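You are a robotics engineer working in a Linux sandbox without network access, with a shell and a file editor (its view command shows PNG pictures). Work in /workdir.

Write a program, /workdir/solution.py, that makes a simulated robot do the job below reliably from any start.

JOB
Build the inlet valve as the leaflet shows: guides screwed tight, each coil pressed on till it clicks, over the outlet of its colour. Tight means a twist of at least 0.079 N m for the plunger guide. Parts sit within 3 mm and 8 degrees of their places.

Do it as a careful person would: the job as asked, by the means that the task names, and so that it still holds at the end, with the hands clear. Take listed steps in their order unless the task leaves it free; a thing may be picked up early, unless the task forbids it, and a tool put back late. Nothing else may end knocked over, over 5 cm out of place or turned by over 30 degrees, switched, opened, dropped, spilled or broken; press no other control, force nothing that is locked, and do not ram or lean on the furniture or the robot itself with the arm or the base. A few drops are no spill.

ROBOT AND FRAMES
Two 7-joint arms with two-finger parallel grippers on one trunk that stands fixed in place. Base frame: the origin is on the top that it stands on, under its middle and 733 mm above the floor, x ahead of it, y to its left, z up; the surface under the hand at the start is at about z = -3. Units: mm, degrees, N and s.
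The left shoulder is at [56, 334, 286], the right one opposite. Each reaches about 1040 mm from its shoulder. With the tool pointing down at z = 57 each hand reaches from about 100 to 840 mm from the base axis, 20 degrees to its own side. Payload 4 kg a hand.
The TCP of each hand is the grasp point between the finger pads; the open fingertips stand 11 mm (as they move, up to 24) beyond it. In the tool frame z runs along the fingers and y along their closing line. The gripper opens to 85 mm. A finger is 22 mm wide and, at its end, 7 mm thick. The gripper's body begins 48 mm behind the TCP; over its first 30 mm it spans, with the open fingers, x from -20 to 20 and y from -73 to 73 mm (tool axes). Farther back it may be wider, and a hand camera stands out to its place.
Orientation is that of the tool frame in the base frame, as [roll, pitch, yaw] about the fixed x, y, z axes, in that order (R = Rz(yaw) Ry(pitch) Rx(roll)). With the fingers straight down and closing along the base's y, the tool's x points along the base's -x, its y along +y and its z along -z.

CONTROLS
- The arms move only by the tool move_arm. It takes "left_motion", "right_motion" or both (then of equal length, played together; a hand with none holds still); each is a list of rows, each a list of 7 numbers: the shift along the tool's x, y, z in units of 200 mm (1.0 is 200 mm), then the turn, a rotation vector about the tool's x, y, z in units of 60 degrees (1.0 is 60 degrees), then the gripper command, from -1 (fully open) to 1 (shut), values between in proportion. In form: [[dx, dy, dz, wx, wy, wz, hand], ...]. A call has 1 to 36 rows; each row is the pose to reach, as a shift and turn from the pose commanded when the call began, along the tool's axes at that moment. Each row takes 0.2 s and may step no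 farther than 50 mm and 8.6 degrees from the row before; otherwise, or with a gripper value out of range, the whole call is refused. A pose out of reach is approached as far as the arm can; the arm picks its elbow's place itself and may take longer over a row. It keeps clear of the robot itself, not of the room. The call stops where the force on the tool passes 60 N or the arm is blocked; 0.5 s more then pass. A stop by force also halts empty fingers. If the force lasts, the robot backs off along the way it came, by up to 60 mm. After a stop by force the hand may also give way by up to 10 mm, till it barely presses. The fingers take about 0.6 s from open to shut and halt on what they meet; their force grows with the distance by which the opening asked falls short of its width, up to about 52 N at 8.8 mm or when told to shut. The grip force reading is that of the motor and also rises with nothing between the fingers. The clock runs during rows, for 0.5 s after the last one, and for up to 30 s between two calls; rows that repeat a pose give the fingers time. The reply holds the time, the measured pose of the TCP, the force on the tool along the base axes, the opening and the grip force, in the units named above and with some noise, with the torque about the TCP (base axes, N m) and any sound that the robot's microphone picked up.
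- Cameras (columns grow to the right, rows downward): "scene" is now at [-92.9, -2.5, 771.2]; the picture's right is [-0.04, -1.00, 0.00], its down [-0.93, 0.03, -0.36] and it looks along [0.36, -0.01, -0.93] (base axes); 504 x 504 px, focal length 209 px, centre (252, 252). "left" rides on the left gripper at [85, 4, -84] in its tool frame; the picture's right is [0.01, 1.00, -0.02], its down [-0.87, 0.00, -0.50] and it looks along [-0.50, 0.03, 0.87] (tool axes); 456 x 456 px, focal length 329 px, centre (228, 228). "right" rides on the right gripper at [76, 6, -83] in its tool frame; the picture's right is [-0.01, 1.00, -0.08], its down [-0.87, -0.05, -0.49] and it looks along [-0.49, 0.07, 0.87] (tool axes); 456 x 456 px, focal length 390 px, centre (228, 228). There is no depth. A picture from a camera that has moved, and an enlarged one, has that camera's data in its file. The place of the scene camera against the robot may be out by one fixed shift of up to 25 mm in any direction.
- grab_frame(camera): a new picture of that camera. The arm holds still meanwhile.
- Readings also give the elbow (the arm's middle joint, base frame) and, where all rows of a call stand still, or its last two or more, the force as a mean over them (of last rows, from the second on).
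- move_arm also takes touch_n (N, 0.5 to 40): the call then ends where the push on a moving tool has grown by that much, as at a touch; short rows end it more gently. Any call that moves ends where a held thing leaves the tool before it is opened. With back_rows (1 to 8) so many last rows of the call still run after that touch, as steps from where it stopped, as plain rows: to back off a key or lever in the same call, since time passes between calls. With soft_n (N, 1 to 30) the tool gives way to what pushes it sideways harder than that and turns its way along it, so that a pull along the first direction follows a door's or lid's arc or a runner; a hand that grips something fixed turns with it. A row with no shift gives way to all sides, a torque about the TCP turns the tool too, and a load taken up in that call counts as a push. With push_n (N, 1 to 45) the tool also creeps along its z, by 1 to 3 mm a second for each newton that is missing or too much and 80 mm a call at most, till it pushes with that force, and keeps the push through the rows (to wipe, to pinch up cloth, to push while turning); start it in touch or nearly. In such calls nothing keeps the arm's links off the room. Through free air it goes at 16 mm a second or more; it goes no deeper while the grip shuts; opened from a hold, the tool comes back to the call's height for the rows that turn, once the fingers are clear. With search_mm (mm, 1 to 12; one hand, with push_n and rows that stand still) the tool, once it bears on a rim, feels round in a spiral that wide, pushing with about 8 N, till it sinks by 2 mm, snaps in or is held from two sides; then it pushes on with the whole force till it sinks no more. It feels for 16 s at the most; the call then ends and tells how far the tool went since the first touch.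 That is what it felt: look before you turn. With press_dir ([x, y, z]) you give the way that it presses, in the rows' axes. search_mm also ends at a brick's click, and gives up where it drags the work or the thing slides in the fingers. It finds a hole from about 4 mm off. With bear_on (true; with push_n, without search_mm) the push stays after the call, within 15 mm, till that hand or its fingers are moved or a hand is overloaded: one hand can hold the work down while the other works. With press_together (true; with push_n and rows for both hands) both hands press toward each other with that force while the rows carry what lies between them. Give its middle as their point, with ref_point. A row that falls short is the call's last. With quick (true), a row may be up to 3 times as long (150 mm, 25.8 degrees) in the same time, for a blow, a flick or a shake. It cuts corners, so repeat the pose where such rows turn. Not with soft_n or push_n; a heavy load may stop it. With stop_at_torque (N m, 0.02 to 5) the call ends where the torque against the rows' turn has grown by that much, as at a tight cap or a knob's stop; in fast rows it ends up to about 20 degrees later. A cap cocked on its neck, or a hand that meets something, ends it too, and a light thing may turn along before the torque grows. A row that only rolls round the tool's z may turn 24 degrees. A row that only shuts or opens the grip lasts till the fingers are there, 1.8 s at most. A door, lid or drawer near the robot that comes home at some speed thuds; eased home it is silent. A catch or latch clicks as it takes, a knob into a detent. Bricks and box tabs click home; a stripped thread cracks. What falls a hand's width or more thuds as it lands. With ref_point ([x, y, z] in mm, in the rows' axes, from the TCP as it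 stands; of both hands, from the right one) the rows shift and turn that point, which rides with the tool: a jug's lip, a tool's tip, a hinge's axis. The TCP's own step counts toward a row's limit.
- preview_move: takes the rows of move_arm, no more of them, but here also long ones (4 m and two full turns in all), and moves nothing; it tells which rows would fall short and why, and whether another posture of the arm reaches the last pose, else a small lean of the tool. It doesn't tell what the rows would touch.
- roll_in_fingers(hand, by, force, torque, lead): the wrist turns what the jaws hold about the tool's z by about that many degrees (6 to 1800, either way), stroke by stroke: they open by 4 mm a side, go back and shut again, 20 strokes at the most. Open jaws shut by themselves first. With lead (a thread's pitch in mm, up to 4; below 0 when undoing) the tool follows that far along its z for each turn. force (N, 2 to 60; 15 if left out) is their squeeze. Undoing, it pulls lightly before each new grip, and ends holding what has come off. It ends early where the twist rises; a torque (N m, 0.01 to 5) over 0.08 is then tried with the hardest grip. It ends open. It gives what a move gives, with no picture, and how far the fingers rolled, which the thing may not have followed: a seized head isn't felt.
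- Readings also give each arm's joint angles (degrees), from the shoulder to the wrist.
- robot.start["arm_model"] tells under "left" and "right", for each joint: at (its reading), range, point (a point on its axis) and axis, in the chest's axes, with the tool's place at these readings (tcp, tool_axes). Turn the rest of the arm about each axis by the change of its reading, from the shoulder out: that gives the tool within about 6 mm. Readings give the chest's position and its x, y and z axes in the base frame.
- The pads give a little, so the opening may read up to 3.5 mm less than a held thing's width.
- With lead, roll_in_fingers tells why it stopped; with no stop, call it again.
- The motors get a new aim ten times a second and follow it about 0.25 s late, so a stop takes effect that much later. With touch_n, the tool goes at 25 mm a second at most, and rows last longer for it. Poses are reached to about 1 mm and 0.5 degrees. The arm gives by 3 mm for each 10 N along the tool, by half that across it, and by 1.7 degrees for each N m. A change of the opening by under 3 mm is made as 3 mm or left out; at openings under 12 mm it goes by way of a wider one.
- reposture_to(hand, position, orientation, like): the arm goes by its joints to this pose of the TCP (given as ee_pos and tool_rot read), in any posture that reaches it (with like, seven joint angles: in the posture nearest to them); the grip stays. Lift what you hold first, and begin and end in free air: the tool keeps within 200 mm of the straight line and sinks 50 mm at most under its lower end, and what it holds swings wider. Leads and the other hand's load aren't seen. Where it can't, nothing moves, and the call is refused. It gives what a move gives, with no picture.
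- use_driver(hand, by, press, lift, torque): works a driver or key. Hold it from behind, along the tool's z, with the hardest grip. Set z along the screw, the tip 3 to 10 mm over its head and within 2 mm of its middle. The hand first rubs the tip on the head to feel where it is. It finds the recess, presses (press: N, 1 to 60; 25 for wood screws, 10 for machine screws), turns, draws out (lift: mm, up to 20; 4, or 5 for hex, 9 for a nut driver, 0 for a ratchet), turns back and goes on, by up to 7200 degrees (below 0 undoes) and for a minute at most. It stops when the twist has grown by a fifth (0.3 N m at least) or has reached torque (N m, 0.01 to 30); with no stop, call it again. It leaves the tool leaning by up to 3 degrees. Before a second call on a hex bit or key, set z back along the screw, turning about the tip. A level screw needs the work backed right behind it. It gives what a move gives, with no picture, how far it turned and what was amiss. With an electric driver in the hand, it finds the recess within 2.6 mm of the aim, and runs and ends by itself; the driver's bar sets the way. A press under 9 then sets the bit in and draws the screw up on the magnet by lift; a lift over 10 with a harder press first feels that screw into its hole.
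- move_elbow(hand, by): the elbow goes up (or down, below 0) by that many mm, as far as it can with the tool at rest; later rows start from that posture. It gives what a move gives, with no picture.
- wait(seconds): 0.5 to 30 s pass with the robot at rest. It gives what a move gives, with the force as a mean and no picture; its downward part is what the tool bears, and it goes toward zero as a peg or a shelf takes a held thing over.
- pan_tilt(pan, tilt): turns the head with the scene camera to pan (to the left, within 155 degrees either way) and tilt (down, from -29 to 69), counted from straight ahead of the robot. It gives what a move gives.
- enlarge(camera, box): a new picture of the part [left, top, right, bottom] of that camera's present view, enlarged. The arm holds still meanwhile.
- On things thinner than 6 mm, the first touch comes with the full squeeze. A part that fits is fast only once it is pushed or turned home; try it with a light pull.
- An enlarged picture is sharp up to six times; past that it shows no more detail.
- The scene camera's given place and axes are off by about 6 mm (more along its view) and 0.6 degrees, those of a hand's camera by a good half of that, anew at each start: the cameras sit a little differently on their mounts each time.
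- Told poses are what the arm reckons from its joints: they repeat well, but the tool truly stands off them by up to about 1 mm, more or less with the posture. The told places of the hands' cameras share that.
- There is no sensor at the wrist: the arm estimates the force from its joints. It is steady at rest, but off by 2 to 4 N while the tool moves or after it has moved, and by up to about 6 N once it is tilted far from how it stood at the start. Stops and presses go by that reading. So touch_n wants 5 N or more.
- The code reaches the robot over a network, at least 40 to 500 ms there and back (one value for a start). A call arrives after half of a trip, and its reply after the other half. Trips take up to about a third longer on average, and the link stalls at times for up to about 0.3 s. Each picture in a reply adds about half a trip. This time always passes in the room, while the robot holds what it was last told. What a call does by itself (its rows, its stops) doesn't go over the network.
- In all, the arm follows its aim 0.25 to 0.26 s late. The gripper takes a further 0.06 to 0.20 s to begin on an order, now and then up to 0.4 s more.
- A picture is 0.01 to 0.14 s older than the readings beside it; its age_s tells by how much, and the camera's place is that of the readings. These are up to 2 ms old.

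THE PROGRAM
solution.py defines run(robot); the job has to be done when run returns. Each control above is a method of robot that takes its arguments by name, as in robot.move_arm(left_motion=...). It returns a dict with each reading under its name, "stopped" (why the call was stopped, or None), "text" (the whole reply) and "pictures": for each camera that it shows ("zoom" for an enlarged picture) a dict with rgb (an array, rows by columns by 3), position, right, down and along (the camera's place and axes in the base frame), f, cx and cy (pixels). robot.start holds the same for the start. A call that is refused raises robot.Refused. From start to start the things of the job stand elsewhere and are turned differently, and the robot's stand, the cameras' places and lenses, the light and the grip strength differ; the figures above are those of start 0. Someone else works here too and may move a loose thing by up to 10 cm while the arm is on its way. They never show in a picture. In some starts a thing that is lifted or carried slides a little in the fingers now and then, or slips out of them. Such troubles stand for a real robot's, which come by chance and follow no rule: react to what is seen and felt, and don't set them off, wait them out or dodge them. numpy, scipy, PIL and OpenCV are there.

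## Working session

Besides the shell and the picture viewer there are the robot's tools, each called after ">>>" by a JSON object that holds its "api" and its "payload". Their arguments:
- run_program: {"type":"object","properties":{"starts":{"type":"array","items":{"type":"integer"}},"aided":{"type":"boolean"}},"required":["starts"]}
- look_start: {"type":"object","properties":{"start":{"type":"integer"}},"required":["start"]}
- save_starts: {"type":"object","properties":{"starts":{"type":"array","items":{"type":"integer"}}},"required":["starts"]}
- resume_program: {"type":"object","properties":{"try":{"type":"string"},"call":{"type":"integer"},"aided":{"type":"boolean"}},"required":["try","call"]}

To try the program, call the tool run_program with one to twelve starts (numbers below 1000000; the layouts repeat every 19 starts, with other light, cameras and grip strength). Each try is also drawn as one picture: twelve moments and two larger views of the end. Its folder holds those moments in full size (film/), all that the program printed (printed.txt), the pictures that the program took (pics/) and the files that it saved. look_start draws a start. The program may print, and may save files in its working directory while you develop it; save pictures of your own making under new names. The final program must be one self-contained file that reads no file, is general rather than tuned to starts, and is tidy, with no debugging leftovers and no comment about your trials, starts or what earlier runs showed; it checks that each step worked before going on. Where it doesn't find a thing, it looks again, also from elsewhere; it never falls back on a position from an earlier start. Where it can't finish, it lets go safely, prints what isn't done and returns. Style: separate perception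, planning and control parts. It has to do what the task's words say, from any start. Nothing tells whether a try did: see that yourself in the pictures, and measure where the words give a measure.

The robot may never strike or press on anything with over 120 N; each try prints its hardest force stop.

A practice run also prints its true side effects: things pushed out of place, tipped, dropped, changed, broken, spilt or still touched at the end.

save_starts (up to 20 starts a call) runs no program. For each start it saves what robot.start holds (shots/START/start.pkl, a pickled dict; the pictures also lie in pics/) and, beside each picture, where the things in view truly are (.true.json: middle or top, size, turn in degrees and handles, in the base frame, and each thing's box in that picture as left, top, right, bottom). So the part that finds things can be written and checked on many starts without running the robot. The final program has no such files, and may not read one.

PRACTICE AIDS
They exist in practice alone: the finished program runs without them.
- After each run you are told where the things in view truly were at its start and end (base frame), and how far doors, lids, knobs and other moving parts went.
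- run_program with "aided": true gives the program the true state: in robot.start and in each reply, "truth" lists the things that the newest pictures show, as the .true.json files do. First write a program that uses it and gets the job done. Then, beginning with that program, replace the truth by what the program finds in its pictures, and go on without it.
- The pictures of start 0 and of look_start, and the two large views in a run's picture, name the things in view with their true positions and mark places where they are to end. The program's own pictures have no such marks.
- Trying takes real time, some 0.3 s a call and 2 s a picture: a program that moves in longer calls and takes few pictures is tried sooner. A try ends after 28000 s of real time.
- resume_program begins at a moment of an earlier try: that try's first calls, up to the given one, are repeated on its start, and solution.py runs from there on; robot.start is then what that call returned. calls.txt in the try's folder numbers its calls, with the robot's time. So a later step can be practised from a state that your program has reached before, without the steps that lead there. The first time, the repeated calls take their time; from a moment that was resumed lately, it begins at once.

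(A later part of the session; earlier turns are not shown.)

```bash
cd /workdir; cat src/b_shapes.py src/c_core.py
```

```text
# ======================================================================== shapes


class Lathe:
    """A solid of revolution about a vertical axis, given by its (radius, height) outline.

    `rims` lists the outline's corners that show as edges (all of them if left out).
    """
    CELL, BORDER = 0.1, 3.0

    def __init__(self, outline, at=(0.0, 0.0), rims=None):
        self.outline = np.array(outline, float)
        self.at = np.array([*at, 0.0])
        self.rims = [i for i, (r, _) in enumerate(self.outline) if r > 0 and (rims is None or i in rims)]
        self.radius = self.outline[:, 0].max()
        self.bottom, self.top = self.outline[:, 1].min(), self.outline[:, 1].max()
        self.bounds = Box(self.at + (-self.radius, -self.radius, self.bottom),
                          self.at + (self.radius, self.radius, self.top))
        spans = {}
        for r in np.sort(self.outline[:, 0]):
            heights = self.outline[self.outline[:, 0] >= r, 1]
            spans[heights.min(), heights.max()] = r
        self.drums = [(r, low, high) for (low, high), r in spans.items()]
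        self.origin = np.array([0.0, self.bottom - self.BORDER])
        cells = np.rint((self.outline - self.origin) / self.CELL).astype(np.int32)
        section = np.zeros(cells.max(axis=0)[::-1] + 2, np.uint8)
        cv2.fillPoly(section, [cells], 1)
        self.section = ndimage.binary_erosion(np.pad(section, ((0, 0), (2, 0)), "edge"), iterations=2)[:, 2:]

    def hides(self, points, eye):
        enter, leave = self.bounds.crossing(points, eye)
        hidden = enter < leave
        steps = np.linspace(enter[hidden], leave[hidden], 40).T[..., None]
        d = points[hidden, None] + steps * unit(eye - points[hidden])[:, None] - self.at
        cells = np.stack([d[..., 2] - self.origin[1], np.hypot(d[..., 0], d[..., 1])]) / self.CELL + 0.5
        rows, cols = (np.clip(c, 0, n - 1).astype(int) for c, n in zip(cells, self.section.shape))
        hidden[hidden] = self.section[rows, cols].any(axis=1)
        return hidden

    def distance(self, points):
        """Signed distance to the solid, with its hollows filled."""
        out, z = norm((points - self.at)[..., :2]), points[..., 2]
        return reduce(np.minimum, (corner_distance(out - r, np.maximum(z - high, low - z)) for r, low, high in self.drums))

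    def moved(self, by):
        return Lathe(self.outline + (0.0, by[2]), self.at[:2] + by[:2], self.rims)

    def hulls(self):
        rings = [self.at + r * circle(16) + z * Z for r, z in self.outline]
        return [np.vstack(pair) for pair in zip(rings, rings[1:])]

    def edges(self, eye, spacing):
        for r, z in self.outline[self.rims]:
            out = circle(max(12, int(2 * np.pi * r / spacing)))
            yield self.at + r * out + z * Z, out[:, [1, 0, 2]] * [-1, 1, 0]
        off = (eye - self.at)[:2]
        for (r, z0), (r1, z1) in zip(self.outline, self.outline[1:]):
            if r == r1 and 0 < r < norm(off) and z1 - z0 > 2.0:
                for sign in (-1, 1):
                    a = np.arctan2(off[1], off[0]) + sign * np.arccos(r / norm(off))
                    foot = self.at + r * np.array([np.cos(a), np.sin(a), 0.0])
                    yield segment(foot + z0 * Z, foot + z1 * Z, spacing)


class Box:
    """A block between two corners; it has edges unless it is `plain`."""

    def __init__(self, low, high, plain=False):
        self.low, self.high = np.minimum(low, high).astype(float), np.maximum(low, high).astype(float)
        self.corners = np.where(np.indices((2, 2, 2)).reshape(3, 8).T, self.high, self.low)
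        self.plain = plain

    def crossing(self, points, eye):
        """How far from each point its line to the eye enters and leaves the block."""
        toward = unit(eye - points) + 1e-9
        ends = (self.low + 0.15 - points) / toward, (self.high - 0.15 - points) / toward
        enter, leave = np.minimum(*ends).T, np.maximum(*ends).T
        return reduce(np.maximum, enter, 0.5), reduce(np.minimum, leave, norm(eye - points))

    def hides(self, points, eye):
        return np.less(*self.crossing(points, eye))

    def distance(self, points):
        return corner_distance(*(np.maximum(self.low[i] - points[..., i], points[..., i] - self.high[i]) for i in range(3)))

    def moved(self, by):
        return Box(self.low + by, self.high + by, self.plain)

    def hulls(self):
        return [self.corners]

    def edges(self, eye, spacing):
        for i, bit in product(range(0 if self.plain else 8), (1, 2, 4)):
            if not i & bit and norm(self.corners[i + bit] - self.corners[i]) > 2.0:
                yield segment(self.corners[i], self.corners[i + bit], spacing)

    def surface(self, spacing):
        counts = np.ceil((self.high - self.low) / spacing).astype(int)
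        grid = np.indices(counts + 1).reshape(3, -1).T / counts
        return self.low + (self.high - self.low) * grid[np.any(grid % 1 == 0, axis=1)]


class Rod:
    """A bar with round ends between two points. Without a radius it is a drawn line."""

    def __init__(self, a, b, radius=0.0):
        self.a, self.b, self.radius = np.array(a, float), np.array(b, float), radius

    def hides(self, points, eye):
        if not self.radius:
            return np.zeros(len(points), bool)
        return (self.distance(np.linspace(points, eye, 30)) < 0).any(axis=0)

    def distance(self, points):
        along = self.b - self.a
        share = np.clip((points - self.a) @ along / (along @ along), 0.0, 1.0)
        return norm(points - self.a - share[..., None] * along) - self.radius

    def hulls(self):
        ball = self.radius * unit(np.indices((3, 3, 3)).reshape(3, -1).T - 1.0)
        stops = np.linspace(self.a, self.b, 8 if self.radius else 0)
        return [np.vstack([ball + a, ball + b]) for a, b in zip(stops, stops[1:])]

    def edges(self, eye, spacing):
        yield segment(self.a, self.b, spacing)


class Model:
    """A rigid thing made of simple shapes."""

    def __init__(self, *shapes):
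        self.shapes = shapes
        self.hulls = [hull for shape in shapes for hull in shape.hulls()]
        self.corners = np.vstack(self.hulls)
        self.bounds = Box(self.corners.min(axis=0), self.corners.max(axis=0))
        self.middle = (self.bounds.low + self.bounds.high) / 2
        self.radius = norm(self.corners - self.middle).max()

    def distance(self, points):
        return reduce(np.minimum, (s.distance(points) for s in self.shapes))

    def hides(self, points, eye):
        """Which of these points (model frame) the model hides from the eye."""
        return np.any([s.hides(points, eye) for s in self.shapes], axis=0)

    def edges(self, eye, spacing):
        """Points on the edges that show from the eye (model frame), and the edges' directions there."""
        points, tangents = (np.vstack(a) for a in zip(*(e for s in self.shapes for e in s.edges(eye, spacing))))
        shown = ~self.hides(points, eye)
        return points[shown], tangents[shown]


def corner_distance(*beyond):
    """Signed distance to a convex corner, from the distances beyond each of its faces."""
    return np.sqrt(sum(np.maximum(d, 0.0) ** 2 for d in beyond)) + np.minimum(reduce(np.maximum, beyond), 0.0)


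def circle(n):
    a = np.linspace(0, 2 * np.pi, n, endpoint=False)
    return np.column_stack([np.cos(a), np.sin(a), 0 * a])


def segment(a, b, spacing):
    n = max(2, int(norm(b - a) / spacing))
    return a + np.outer((np.arange(n) + 0.5) / n, b - a), np.tile(unit(b - a), (n, 1))


# ======================================================================== perception


class View:
    """A picture with the place of its camera. `cover` lists (model, pose) of things that may block the sight."""
    TONES = np.array([[0.33, 0.33, 0.33], [1.0, -1.0, 0.0], [0.4, 0.4, -0.8]], np.float32)

    def __init__(self, rgb, camera, f, centre, cover=()):
        self.rgb, self.camera, self.f, self.centre = np.asarray(rgb, np.float32), camera, f, np.asarray(centre, float)
        self.told, self.cover = camera, list(cover)
        self.size = np.array(self.rgb.shape[1::-1])
        self.tones = np.log(cv2.GaussianBlur(self.rgb, (0, 0), 0.7) + 0.25 * self.rgb.mean() + 1.0) @ self.TONES.T

    @staticmethod
    def of(picture):
        axes = Rotation.from_matrix(np.array([picture["right"], picture["down"], picture["along"]], float).T)
        return View(picture["rgb"], Pose(np.array(picture["position"], float), axes.as_matrix()), picture["f"],
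                    (picture["cx"] - 0.5, picture["cy"] - 0.5))

    def project(self, points):
        local = self.camera.to_local(points)
        return self.centre + self.f * local[..., :2] / np.maximum(local[..., 2:], 1.0)

    def on_plane(self, pixels, height, up=Z):
        """Where the lines of sight through these pixels meet the plane at a height along `up`."""
        xy = (np.asarray(pixels, float) - self.centre) / self.f
        rays = np.concatenate([xy, np.ones(xy.shape[:-1] + (1,))], -1) @ self.camera.R.T
        return self.camera.p + rays * (height - self.camera.p @ up) / np.minimum(rays @ up, -1e-3)[..., None]

    def pixels_per_mm(self, point):
        return self.f / max(self.camera.to_local(point)[2], 1.0)

    def holds(self, pixels, border=2.0):
        return np.all((pixels > border) & (pixels < self.size - 1 - border), axis=-1)

    def levelled(self, z, scale, low, high):
        """The same sight redrawn as from straight above: a rectangle on the level z, at `scale` pixels a mm."""
        eye = self.camera.p
        camera, f, centre = Pose(eye, np.array([-Y, -X, -Z]).T), scale * (eye[2] - z), scale * (high - eye[:2])[::-1]
        rows, cols = np.indices(np.ceil(scale * (high - low)).astype(int))
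        pixels = self.project(np.dstack([high[0] - rows / scale, high[1] - cols / scale, np.full(rows.shape, z)]))
        shrink = self.f / (eye[2] - z) / scale
        source = cv2.GaussianBlur(self.rgb, (0, 0), 0.35 * shrink) if shrink > 1.5 else self.rgb
        rgb = cv2.remap(source, pixels.astype(np.float32), None, cv2.INTER_LINEAR, borderMode=cv2.BORDER_REPLICATE)
        view = View(rgb, camera, f, centre)
        view.shown = self.holds(pixels, 0.0)
        return view

    def shrunk(self, size):
        share = size / self.size[0]
        rgb = cv2.resize(self.rgb, (size, size), interpolation=cv2.INTER_AREA)
        return View(rgb, self.camera, share * self.f, share * (self.centre + 0.5) - 0.5, self.cover)

    def cropped(self, corner, size):
        rgb = cv2.getRectSubPix(self.rgb, (size, size), tuple(corner + (size - 1) / 2))
        return View(rgb, self.camera, self.f, self.centre - corner)

    def silhouette(self, model, pose, grow=0):
        mask = np.zeros(self.size[::-1], np.uint8)
        for hull in model.hulls:
            points = pose.to_world(hull)
            if self.camera.to_local(points)[:, 2].min() > 5.0:
                cv2.fillConvexPoly(mask, cv2.convexHull(np.rint(8 * self.project(points)).astype(np.int32)), 1, shift=3)
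        return (cv2.dilate(mask, disc(grow)) if grow else mask) > 0

    def clear(self, points, of=None):
        """Which points lie in the picture with nothing in front of them; `of` is the model that they belong to."""
        shown = self.holds(self.project(points))
        for other, at in self.cover:
            if other is not of and shown.any():
                shown[shown] = ~other.hides(at.to_local(points[shown]), at.to_local(self.camera.p))
        return shown

    def outline(self, model, pose, spacing):
        """The model's visible edge points (model frame), their pixels, and the edges' normals in the picture."""
        points, tangents = model.edges(pose.to_local(self.camera.p), spacing)
        shown = self.clear(pose.to_world(points), model)
        points, tangents = points[shown], tangents[shown]
        pixels = self.project(pose.to_world(points))
        along = unit(self.project(pose.to_world(points + 0.1 * tangents)) - pixels)
        return points, pixels, along[:, ::-1] * [1, -1]

    @cached_property
    def edge_field(self):
        """Edge directions as doubled-angle vectors, of a length near 1 at a clear edge."""
        gx, gy = (cv2.Sobel(self.tones, -1, *d, scale=0.125) for d in ((1, 0), (0, 1)))
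        xx, xy, yy = ((a * b).sum(axis=2) for a, b in ((gx, gx), (gx, gy), (gy, gy)))
        floor = max(0.02 ** 2, 6.0 * float(np.median(xx + yy)))
        return cv2.GaussianBlur(np.dstack([xx - yy, 2 * xy]) / (xx + yy + floor)[..., None], (0, 0), 0.6)

    def edge_template(self, model, pose, spacing, below=np.inf):
        """The model's edges under a height, in the form of the edge field."""
        points, pixels, normals = self.outline(model, pose, spacing)
        keep = pose.to_world(points)[:, 2] < below
        (cols, rows), (nx, ny) = np.rint(pixels[keep]).astype(int).T, normals[keep].T
        template = np.zeros_like(self.edge_field)
        np.add.at(template, (rows, cols), np.column_stack([nx * nx - ny * ny, 2 * nx * ny]) / max(keep.sum(), 1))
        return template

    def matches(self, image, template, point, reach, count=1, up=Z):
        """Slides a template over an image by up to `reach` mm: the best level shifts of `point`, with scores."""
        steps = int(np.ceil(reach * self.pixels_per_mm(point)))
        left, top, width, height = cv2.boundingRect(template.any(axis=2).astype(np.uint8))
        window = cv2.warpAffine(image, np.float32([[1, 0, steps - left], [0, 1, steps - top]]),
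                                (width + 2 * steps, height + 2 * steps), flags=cv2.INTER_NEAREST)
        for rank in range(count if width else 0):
            if not rank:
                scores = cv2.matchTemplate(window, template[top:top + height, left:left + width], cv2.TM_CCORR)
            _, score, _, best = cv2.minMaxLoc(scores)
            cv2.circle(scores, best, 10, -1.0, -1)
            yield self.on_plane(self.project(point) + best - steps, point @ up, up) - point, score

    def nearest_edges(self, pixels, normals, reach):
        """For each point the step along its normal (pixels) to the best edge within reach, and its clearness."""
        pitch = max(0.5, reach / 12.0)
        steps = np.arange(-np.ceil(reach / pitch) - 2, np.ceil(reach / pitch) + 3) * pitch
        line = pixels[:, None] + steps[:, None] * normals[:, None]
        aside = (normals[:, ::-1] * [1, -1])[:, None]
        left, profile, right = (cv2.remap(self.tones, (line + k * aside).astype(np.float32), None, cv2.INTER_CUBIC,
                                          borderMode=cv2.BORDER_REPLICATE) for k in (-1.5, 0.0, 1.5))
        profile = (left + profile + right) / 3.0
        slope = norm(profile[:, 2:] - profile[:, :-2]) / (2 * pitch)
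        before, middle, after = slope[:, :-2], slope[:, 1:-1], slope[:, 2:]
        clearness = middle ** 2 / (middle ** 2 + norm(right - left)[:, 2:-2] ** 2 + 0.015 ** 2)
        clearness *= (middle >= before) & (middle > after)
        best = np.arange(len(pixels)), (middle * clearness * np.exp(-(steps[2:-2] / reach) ** 2)).argmax(axis=1)
        bend = np.minimum(before[best] - 2 * middle[best] + after[best], -1e-9)
        offset = steps[2:-2][best[1]] + pitch * np.clip(0.5 * (before[best] - after[best]) / bend, -0.5, 0.5)
        return offset, clearness[best]


def disc(radius):
    return cv2.getStructuringElement(cv2.MORPH_ELLIPSE, (2 * int(radius) + 1,) * 2)


def weakest_share(normals, found):
    """The share of some edge points that were found, for the direction across them in which it is least."""
    spread = normals.T @ normals
    return float(eigvalsh(normals.T @ (found[:, None] * normals), spread + 0.01 * np.trace(spread) * np.eye(2))[0])


def fit_pose(view, model, pose, shift, rotation, frame=np.eye(3), reaches=(1.5, 0.8, 0.4, 0.3), spacing=0.8):
    """Fits a model's edges to a view. Returns its pose and the share of its edges that were found there.

    `shift` and `rotation` say how far it is expected to stray along and about the frame's axes; `reaches`
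    how far an edge is sought in each round.
    """
    middle = pose.to_world(model.middle)
    scale = view.pixels_per_mm(middle)
    stiffness = np.diag((0.3 / np.maximum([*shift, *rotation], 1e-3)) ** 2)

    def moved(x):
        R = from_rotvec(frame @ x[3:])
        return Pose(middle + frame @ x[:3] + R @ (pose.p - middle), R @ pose.R)

    def misses(x):
        return (np.sum((view.project(moved(x).to_world(points)) - pixels) * normals, axis=1) - offset) / scale

    x = np.zeros(6)
    for reach in reaches:
        points, pixels, normals = view.outline(model, moved(x), spacing)
        if len(points) < 12:
            return pose, 0.0
        offset, clearness = view.nearest_edges(pixels, normals, max(reach * scale, 1.5))
        grain, miss, step = max(0.25 * reach, 0.15, 0.4 / scale), misses(x), np.zeros(6)
        J = np.column_stack([(misses(x + 0.01 * e) - miss) / 0.01 for e in np.eye(6)])
        for widen in (4.0, 2.0, 1.5, 1.0, 1.0):
            weight = clearness / (1.0 + ((miss + J @ step) / (widen * grain)) ** 2) ** 2
            step = -np.linalg.solve(J.T @ (weight[:, None] * J) + stiffness, J.T @ (weight * miss) + stiffness @ x)
        x = x + step
    return moved(x), weakest_share(normals, clearness * (np.abs(miss + J @ step) < 2.0 * grain))
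```

```bash
cd /workdir; cat src/c2_find.py
```

```text
WORK_LOW, WORK_HIGH = np.array([-260.0, -640.0]), np.array([800.0, 640.0])
HUES = {"red": (-40, 14), "orange": (14, 45), "green": (85, 180), "blue": (180, 265)}
COARSE = dict(reaches=(6.0, 3.0, 1.5, 1.0, 0.7), spacing=2.0)
FINE = dict(reaches=(1.0, 0.7, 0.5, 0.4), spacing=0.5)
CLOSE_UP = 5.0                              # pixels a mm at which edges are fitted
CLEAR, LIKELY, FAINT = 0.58, 0.42, 0.33     # shares of a part's edges that show where it is


@dataclass(eq=False)
class Part:
    """A loose part as it was last seen; `tilt` names the face that it rests on."""
    kind: Kind
    colour: str
    pose: Pose
    tilt: float
    score: float

    @property
    def middle(self):
        return self.kind.middle(self.pose)

    def covers(self, other):
        return self.kind.model.distance(self.pose.to_local((*other.middle[:2], self.middle[2]))) < 2.5


def best_of(scored, count=1):
    """The pairs (thing, score) with the highest scores."""
    return sorted(scored, key=lambda item: -item[1])[:count]


def find_fixture(view, model, around, reach, yaws, lean=ORIGIN):
    """Searches the table around a pose for a large thing: by its low edges first, then by all of them."""
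    table = around.p[2]
    coarse, fine = (view.levelled(table, scale, WORK_LOW, WORK_HIGH) for scale in (0.3, 0.6))
    for other, at in view.cover:
        coarse.edge_field[coarse.silhouette(other, at, 4)] = 0.0
    guesses = []
    for yaw in yaws:
        pose = around.nudged((0, 0, 0), yaw * Z) @ lean
        template = coarse.edge_template(model, pose, 3.0, below=table + 60.0)
        guesses += [(pose.shifted(shift), score)
                    for shift, score in coarse.matches(coarse.edge_field, template, pose.p, reach, 4)]
    guesses = [(pose.shifted(shift), score) for pose, _ in best_of(guesses, 60)
               for shift, score in fine.matches(fine.edge_field, fine.edge_template(model, pose, 3.0), pose.p, 20.0)]
    fits = [(*fit_pose(view, model, pose, (20, 20, 0), (0, 0, 10), **COARSE), score) for pose, score in best_of(guesses, 5)]
    return best_of((pose, (share + score) / 2) for pose, share, score in fits)[0]


def find_near(view, model, pose, reach):
    """The pose in which a fixture appears to a camera whose place is only roughly known."""
    flat = view.levelled(pose.p[2], 0.6, pose.p[:2] - 220.0, pose.p[:2] + 220.0)
    flat.edge_field[~flat.shown] = 0.0
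    guesses = [(at.shifted(shift), score) for at in (pose.shifted(rise * Z) for rise in (-12.0, 0.0, 12.0))
               for shift, score in flat.matches(flat.edge_field, flat.edge_template(model, at, 2.0), at.p, reach)]
    fits = [fit_pose(view, model, at, (10, 10, 10), (0.5, 0.5, 3), reaches=(4, 2.5, 1.5, 1, 0.6, 0.4), spacing=1.5)
            for at, _ in guesses]
    return best_of(fits + [(pose, 0.0)])[0]


def hand_eye(sightings, valve, level):
    """The error of a hand camera's told place and the valve's true pose, from views of it in several postures.

    Each sighting is a view and the valve's pose as it appears there; `level` is the table's height.
    """
    spots = [view.outline(VALVE, seen, 10.0)[0] for view, seen in sightings]

    def misses(x):
        error, pose = ORIGIN.nudged(x[:3], x[3:6]), valve.nudged(x[6:9], x[9] * Z)
        out = [x[:6] / (3.0, 3.0, 5.0, 0.3, 0.3, 0.3), [20.0 * (pose.p[2] - level)]]
        for (view, seen), points in zip(sightings, spots):
            measured = view.camera.to_local(seen.to_world(points))
            expected = (view.told @ error).to_local(pose.to_world(points))
            out.append((expected[:, :2] * measured[:, 2:] / expected[:, 2:] - measured[:, :2]).ravel())
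        return np.concatenate(out)

    x = least_squares(misses, np.zeros(10)).x
    return ORIGIN.nudged(x[:3], x[3:6]), valve.nudged(x[6:9], x[9] * Z)


def hues_of(pixels):
    hue, saturation, _ = cv2.cvtColor(np.float32(pixels)[None], cv2.COLOR_RGB2HSV)[0].T
    return (hue + 60.0) % 360.0 - 60.0, saturation


def colour_of(pixels):
    """The name of the colour that most of these RGB pixels have."""
    hue, saturation = hues_of(pixels)
    strong = saturation > np.where((hue > 85) & (hue < 265), 0.35, 0.55)
    shares = {name: np.mean(strong & (hue > low) & (hue <= high)) for name, (low, high) in HUES.items()}
    name = max(shares, key=shares.get)
    return name if shares[name] > 0.3 else "plain"


def outlet_colours(views, valve):
    """The colour of each seat's outlet collar."""
    patch = Box(COLLAR - (2.0, 3.0, 0.1), COLLAR + (2.0, 3.0, 0.1)).surface(1.0)
    seen = []
    for seat in SEATS:
        points = valve.to_world(seat + patch)
        rgb = np.vstack([view.rgb[tuple(np.int32(view.project(points[view.clear(points)])).T[::-1])]
                         for view in views]).mean(axis=0)
        seen.append(dict(zip(("red", "green", "blue"), rgb / rgb.sum())))
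    return max(permutations(COIL.colours), key=lambda order: sum(s[colour] for s, colour in zip(seen, order)))


def standing_out(flat, ground, scale):
    """Which pixels of a level surface differ clearly from the surface's own colour around them."""
    light = np.log(cv2.GaussianBlur(flat.rgb, (0, 0), 0.7 * scale) + 4.0)
    tones = np.dstack([light.mean(axis=2), -np.diff(light, axis=2)])
    off_centre = norm(np.argwhere(ground) - flat.size[::-1] / 2)
    tones -= np.median(tones[ground][off_centre <= np.percentile(off_centre, 30)], axis=0)
    deviation = 3.0 * norm(tones / (0.6, 0.15, 0.15))
    for _ in range(2):
        plain = ground & (deviation < 3.0)
        if plain.sum() < 50:
            break
        weighted = cv2.resize(np.dstack([tones, np.ones_like(tones[..., 0])]) * plain[..., None], None,
                              fx=0.125, fy=0.125, interpolation=cv2.INTER_AREA)
        around = cv2.resize(cv2.GaussianBlur(weighted, (0, 0), 2.5 * scale), flat.size)
        excess = tones - around[..., :3] / (around[..., 3:] + 1e-4)
        scatter = np.cov(excess[plain][::5].T) + np.diag([0.12, 0.012, 0.015]) ** 2
        deviation = norm(excess @ np.linalg.cholesky(np.linalg.inv(scatter)))
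    return ground & (deviation > 6.0)


class PartFinder:
    """Finds the loose parts that a view shows within a rectangle of the table."""
    PATCH, LARGEST = 60.0, 140.0

    def __init__(self, view, scene, low, high, scale):
        self.view, self.scene, self.scale = view, scene, scale
        self.flat = flat = view.levelled(scene.table, scale, low, high)
        self.free = flat.shown.copy()
        for model, pose in view.cover:
            self.free &= ~flat.silhouette(model, pose, 2.0 * scale)
        self.board, rack = flat.silhouette(BOARD, scene.valve), flat.silhouette(RACK, scene.rack)
        self.odd, self.known = np.zeros_like(self.free), np.zeros_like(self.free)
        for ground in (self.board, ~self.board & ~rack):
            inner = self.free & (cv2.erode(np.uint8(ground), disc(1.5 * scale)) > 0)
            if inner.sum() > 600 * scale ** 2:
                self.odd |= standing_out(flat, inner, scale)
                self.known |= inner
        _, labels, stats, _ = self._blobs(self.odd)
        vast = (stats[:, 2:4].max(axis=1) > self.LARGEST * scale)[labels] & (labels > 0)
        self.known &= cv2.dilate(np.uint8(vast), disc(2 * scale)) == 0
        self.odd &= self.known

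    def _blobs(self, mask):
        return cv2.connectedComponentsWithStats(cv2.morphologyEx(np.uint8(mask), cv2.MORPH_OPEN, disc(1.2 * self.scale)))

    def shows(self, points, room, bare=False):
        """Which points are in plain sight, or even on bare ground, with so many mm around them."""
        pixels = self.flat.project(points)
        inside = self.flat.holds(pixels)
        cols, rows = np.int32(pixels[inside]).T
        depth = cv2.distanceTransform(np.pad(np.uint8(self.known & ~self.odd if bare else self.free), 1), cv2.DIST_L2, 3)
        inside[inside] = depth[rows + 1, cols + 1] > room * self.scale
        return inside

    def parts(self):
        """All that may be a part, each with a score near 1 where it is sure."""
        found, left = self._racked_plungers(), self.odd.copy()
        for part in found:
            left &= ~self.flat.silhouette(part.kind.model, part.pose, 3.0 * self.scale)
        for _ in range(30):
            count, labels, stats, _ = self._blobs(left)
            areas = stats[1:, cv2.CC_STAT_AREA] / self.scale ** 2
            if count < 2 or areas.max() < 20.0:
                break
            taken = blob = labels == areas.argmax() + 1
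            for part, score in best_of(self._guesses(blob, left)):
                covered = self.flat.silhouette(part.kind.model, part.pose, 3.0 * self.scale)
                if score > 0.35 and (covered & blob).any():
                    found.append(part)
                    taken = covered
            left &= ~taken
        return found

    def _guesses(self, blob, left):
        """Resting parts that may account for a blob, or for a piece of it."""
        depth = cv2.distanceTransform(np.uint8(blob), cv2.DIST_L2, 3)
        core = np.argwhere(depth >= 0.6 * depth.max())
        seed = core[norm(core - core.mean(axis=0)).argmin()][::-1]
        half = int(self.PATCH * self.scale)
        patch = self.flat.cropped(seed - half, 2 * half)
        evidence = np.float32(left) - np.float32(self.known & ~self.odd)
        image = np.dstack([patch.edge_field, cv2.getRectSubPix(evidence, patch.size, tuple(seed - 0.5))])
        around = cv2.circle(np.zeros(blob.shape, np.uint8), seed, half // 4, 1, -1) > 0
        colour, area = colour_of(self.flat.rgb[blob & around]), blob.sum() / self.scale ** 2
        for kind, rise in product(KINDS, (0.0, BOARD_TOP) if (self.board & blob).any() else (0.0,)):
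            if colour not in kind.colours or area < 0.2 * kind.body.radius * kind.length:
                continue
            level = self.scene.table + rise
            aim = self.flat.on_plane(seed, level + min(kind.length / 2, kind.body.radius))
            for tilt, spin in kind.rests:
                for yaw in range(0, 360, 15) if tilt % 180 or kind.terminals else (0,):
                    pose = kind.resting(*aim[:2], level, yaw, tilt, spin)
                    for shift, score in patch.matches(image, self._template(patch, kind.model, pose), aim, 18.0):
                        score -= 0.05 * (tilt > 135)
                        if self.scene.over_board(aim + shift) == bool(rise):
                            yield Part(kind, colour, pose.shifted(shift), tilt, score), score

    def _template(self, patch, model, pose):
        inside = patch.silhouette(model, pose)
        grown = [cv2.dilate(np.uint8(inside), disc(mm * self.scale)) > 0 for mm in (1.5, 4.5)]
        rim = grown[1] & ~grown[0]
        region = inside / max(inside.sum(), 1) * 0.4 - rim / max(rim.sum(), 1) * 0.3
        return np.dstack([0.5 * patch.edge_template(model, pose, 1.5), np.float32(region)])

    def _racked_plungers(self):
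        """Plungers that stand in the rack or on it, found by their edges alone."""
        rack, view = self.scene.rack, View(self.view.rgb, self.view.camera, self.view.f, self.view.centre)
        view.cover = self.view.cover + [(RACK, rack)]
        guesses = []
        for y in range(-64, 65, 16):
            pose = Pose(rack.to_world((0.0, y, RACK_FLOOR)))
            if view.clear(pose.to_world([(0, 0, 10), (0, 0, 26)])).all():
                template = view.edge_template(PLUNGER.model, pose, 0.8)
                guesses += [(pose.shifted(shift), score)
                            for shift, score in view.matches(view.edge_field, template, pose.p, 10.0)]
        found = []
        for pose, _ in best_of(guesses, 6):
            pose, share = fit_pose(view, PLUNGER.model, pose, (2, 2, 0.3), (1, 1, 0))
            if share > 0.25 and all(norm(pose.p - part.pose.p) > 10.0 for part in found):
                found.append(Part(PLUNGER, "plain", pose, 0.0, 0.4 + share))
        left = len(SEATS) - sum(step.kind is PLUNGER for step in self.scene.fitted)
        return sorted(found, key=lambda part: -part.score)[:2 * left]


def best_fit(view, kind, guesses, reach, shift, rotation, frame, up=Z):
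    """Slides guesses at a part's pose to where they match a view, and fits the best of them."""
    slid = []
    for pose in guesses:
        template, middle = view.edge_template(kind.model, pose, 0.5), kind.middle(pose)
        matches = view.matches(view.edge_field, template, middle, reach, 2, up)
        slid += [(pose.shifted(by), score) for by, score in matches]
    fits = [fit_pose(view, kind.model, pose, shift, rotation, frame, **FINE) for pose, _ in best_of(slid, 12)]
    return best_of(fits + [(guesses[0], 0.0)])[0]


def tipped(kind, pose, frame, turns):
    """A part's pose after each of some turns about its middle, given along the frame's axes."""
    pivot = Pose(kind.middle(pose), frame)
    return [pivot.nudged(ORIGIN.p, rotvec) @ pivot.inverse() @ pose for rotvec in turns]


def triangulate(views, points):
    """The point nearest to the views' lines of sight through these points."""
    rays = [unit(point - view.camera.p) for view, point in zip(views, points)]
    across = [np.eye(3) - np.outer(ray, ray) for ray in rays]
    return np.linalg.solve(sum(across), sum(matrix @ point for matrix, point in zip(across, points)))


def refine_by_two(first, second, kind, pose):
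    """A part's pose in the first view, moved along that line of sight to where the second view shows it too."""
    sight, up = (unit(view.camera.p - kind.middle(pose)) for view in (first, second))
    guesses = [pose.shifted(mm * sight) for mm in range(-14, 15, 2)]
    other, share = best_fit(second, kind, guesses, 1.5, (2.0, 2.0, 0.0), (3.0, 3.0, 3.0), swing(Z, up), up)
    middle, mean = triangulate((first, second), (kind.middle(pose), kind.middle(other))), pose.toward(other, 0.5)
    return mean.shifted(middle - kind.middle(mean)), share


def refine_resting(view, kind, pose, reach):
    """The exact pose of a part that rests on a known level, and the share of its edges that show there."""
    frame, rotation = pose.R, (0.5, 0.5, 10.0 * bool(kind.terminals))
    if abs(pose.axis[2]) < 0.7:
        frame, rotation = turn(Z, Pose(ORIGIN.p, frame[:, ::-1]).yaw), (0.0, 0.3, 10.0)
    yaws = np.outer(np.unique(rotation[2] * np.linspace(-1.2, 1.2, 9)), Z)
    return best_fit(view, kind, tipped(kind, pose, frame, yaws), reach, (2.0, 2.0, 0.0), rotation, frame)


def refine_leaning(first, second, kind, pose, reach):
    """The same from two views, for a part that may lean or lie higher than expected."""
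    leans = [ORIGIN.p, *(5.0 * circle(6)), *(11.0 * circle(12)), *(18.0 * circle(18)), *(26.0 * circle(24))]
    pose, share = best_fit(first, kind, tipped(kind, pose, ORIGIN.R, leans), reach + 3.0, (2.0, 2.0, 0.0),
                           (3.0, 3.0, 3.0), ORIGIN.R)
    pose, other_share = refine_by_two(first, second, kind, pose)
    return pose, min(share, other_share)


def refine_held(view, kind, pose, tool, squash):
    """The exact pose of a part between the fingers, and the share of its edges that show there.

    A soft part has lost the share `squash` of its width. One view cannot tell how far away the part is,
    so that is left as it was.
    """
    spin = 1.0 + 3.0 * bool(kind.terminals)
    pose = Pose(pose.p, pose.R - squash * np.outer(tool.R[:, 1], tool.R[:, 1] @ pose.R))
    fit = best_fit(view, kind, [pose], 1.5, (0.6, 0.4, 0.0), (0.2, 0.7, spin), tool.R, -tool.axis)
    if fit[1] < CLEAR:
        frame = swing(tool.axis, kind.middle(pose) - view.camera.p) @ tool.R
        guesses = [turned.shifted(mm * frame[:, 0]) for mm in range(-10, 11, 2)
                   for turned in tipped(kind, pose, frame, np.outer(range(-30, 31, 5), Y))]
        slid = best_fit(view, kind, guesses, 1.0, (1.0, 0.4, 0.0), (0.2, 3.0, spin), frame, -frame[:, 2])
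        fit = slid if slid[1] > fit[1] + 0.12 else fit
    left, _, right = np.linalg.svd(fit[0].R)
    return Pose(fit[0].p, left @ right), fit[1]


class Scene:
    """What is known of the table and of the things on it."""
    SURE = 0.62

    def __init__(self, valve, leaflet):
        self.valve, self.leaflet, self.rack = valve, leaflet, None
        self.fitted, self.loose, self.hints, self.mistaken = {}, [], [], []
        self.bare, self.unseen = np.empty((0, 3)), np.empty((0, 3))
        self.manifold, self.assembly = MANIFOLD, VALVE

    @property
    def table(self):
        return self.valve.p[2]

    def over_board(self, point):
        return BOARD.distance(self.valve.to_local(point) * (1, 1, 0) + Z) < 0.0

    def note_fitted(self, step, height):
        """Notes the height at which a step's part sits in the valve, or None where it does not."""
        self.fitted.pop(step, None)
        if height is not None:
            self.fitted[step] = [shape.moved(step.place + height * Z) for shape in step.kind.model.shapes]
        self.manifold = Model(*MANIFOLD.shapes, *(shape for shapes in self.fitted.values() for shape in shapes))
        self.assembly = Model(*BOARD.shapes, *self.manifold.shapes)

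    def tall_things(self):
        return [(self.manifold, self.valve), (LEAFLET_BULK, self.leaflet), (MAST, ORIGIN)]

    def fixtures(self):
        wall = (WALL, self.leaflet @ LEAFLET_LEAN.inverse())
        return self.tall_things() + [(BOARD, self.valve), wall] + ([(RACK, self.rack)] if self.rack else [])

    def parts(self, but=None):
        return [(part.kind.model, part.pose) for part in self.loose if part is not but]

    def things(self):
        return self.fixtures() + self.parts()

    def take_in(self, finder):
        """Replaces what was believed to lie in the finder's sight by what it sees there."""
        found = [part for part in finder.parts() if not any(
            (part.kind, part.tilt) == (other.kind, other.tilt) and norm(part.middle - other.middle) < 10.0
            for other in self.mistaken)]
        sure = [part for part in found if part.score >= self.SURE]
        self.hints += [part.middle for part in found if part.score < self.SURE]
        hidden = [old for old in self.loose if not finder.shows(old.middle[None], old.kind.model.radius)[0]
                  and all(norm(old.middle - new.middle) > 12.0 for new in sure if new.kind is old.kind)]
        self.loose = [part for part in sure + hidden
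                      if not any(other.score > part.score and other.covers(part) for other in sure + hidden)]
        self.unseen = self.unseen[~finder.shows(self.unseen, 10.0)]

    def dismiss(self, part):
        """Forgets what was taken for a part, and is wary of seeing the same again."""
        self.forget(part)
        self.mistaken.append(part)

    def forget(self, part):
        self.loose = [other for other in self.loose if other is not part]

    def wanted(self, step):
        return [part for part in self.loose if part.kind is step.kind and part.colour == step.colour]
```

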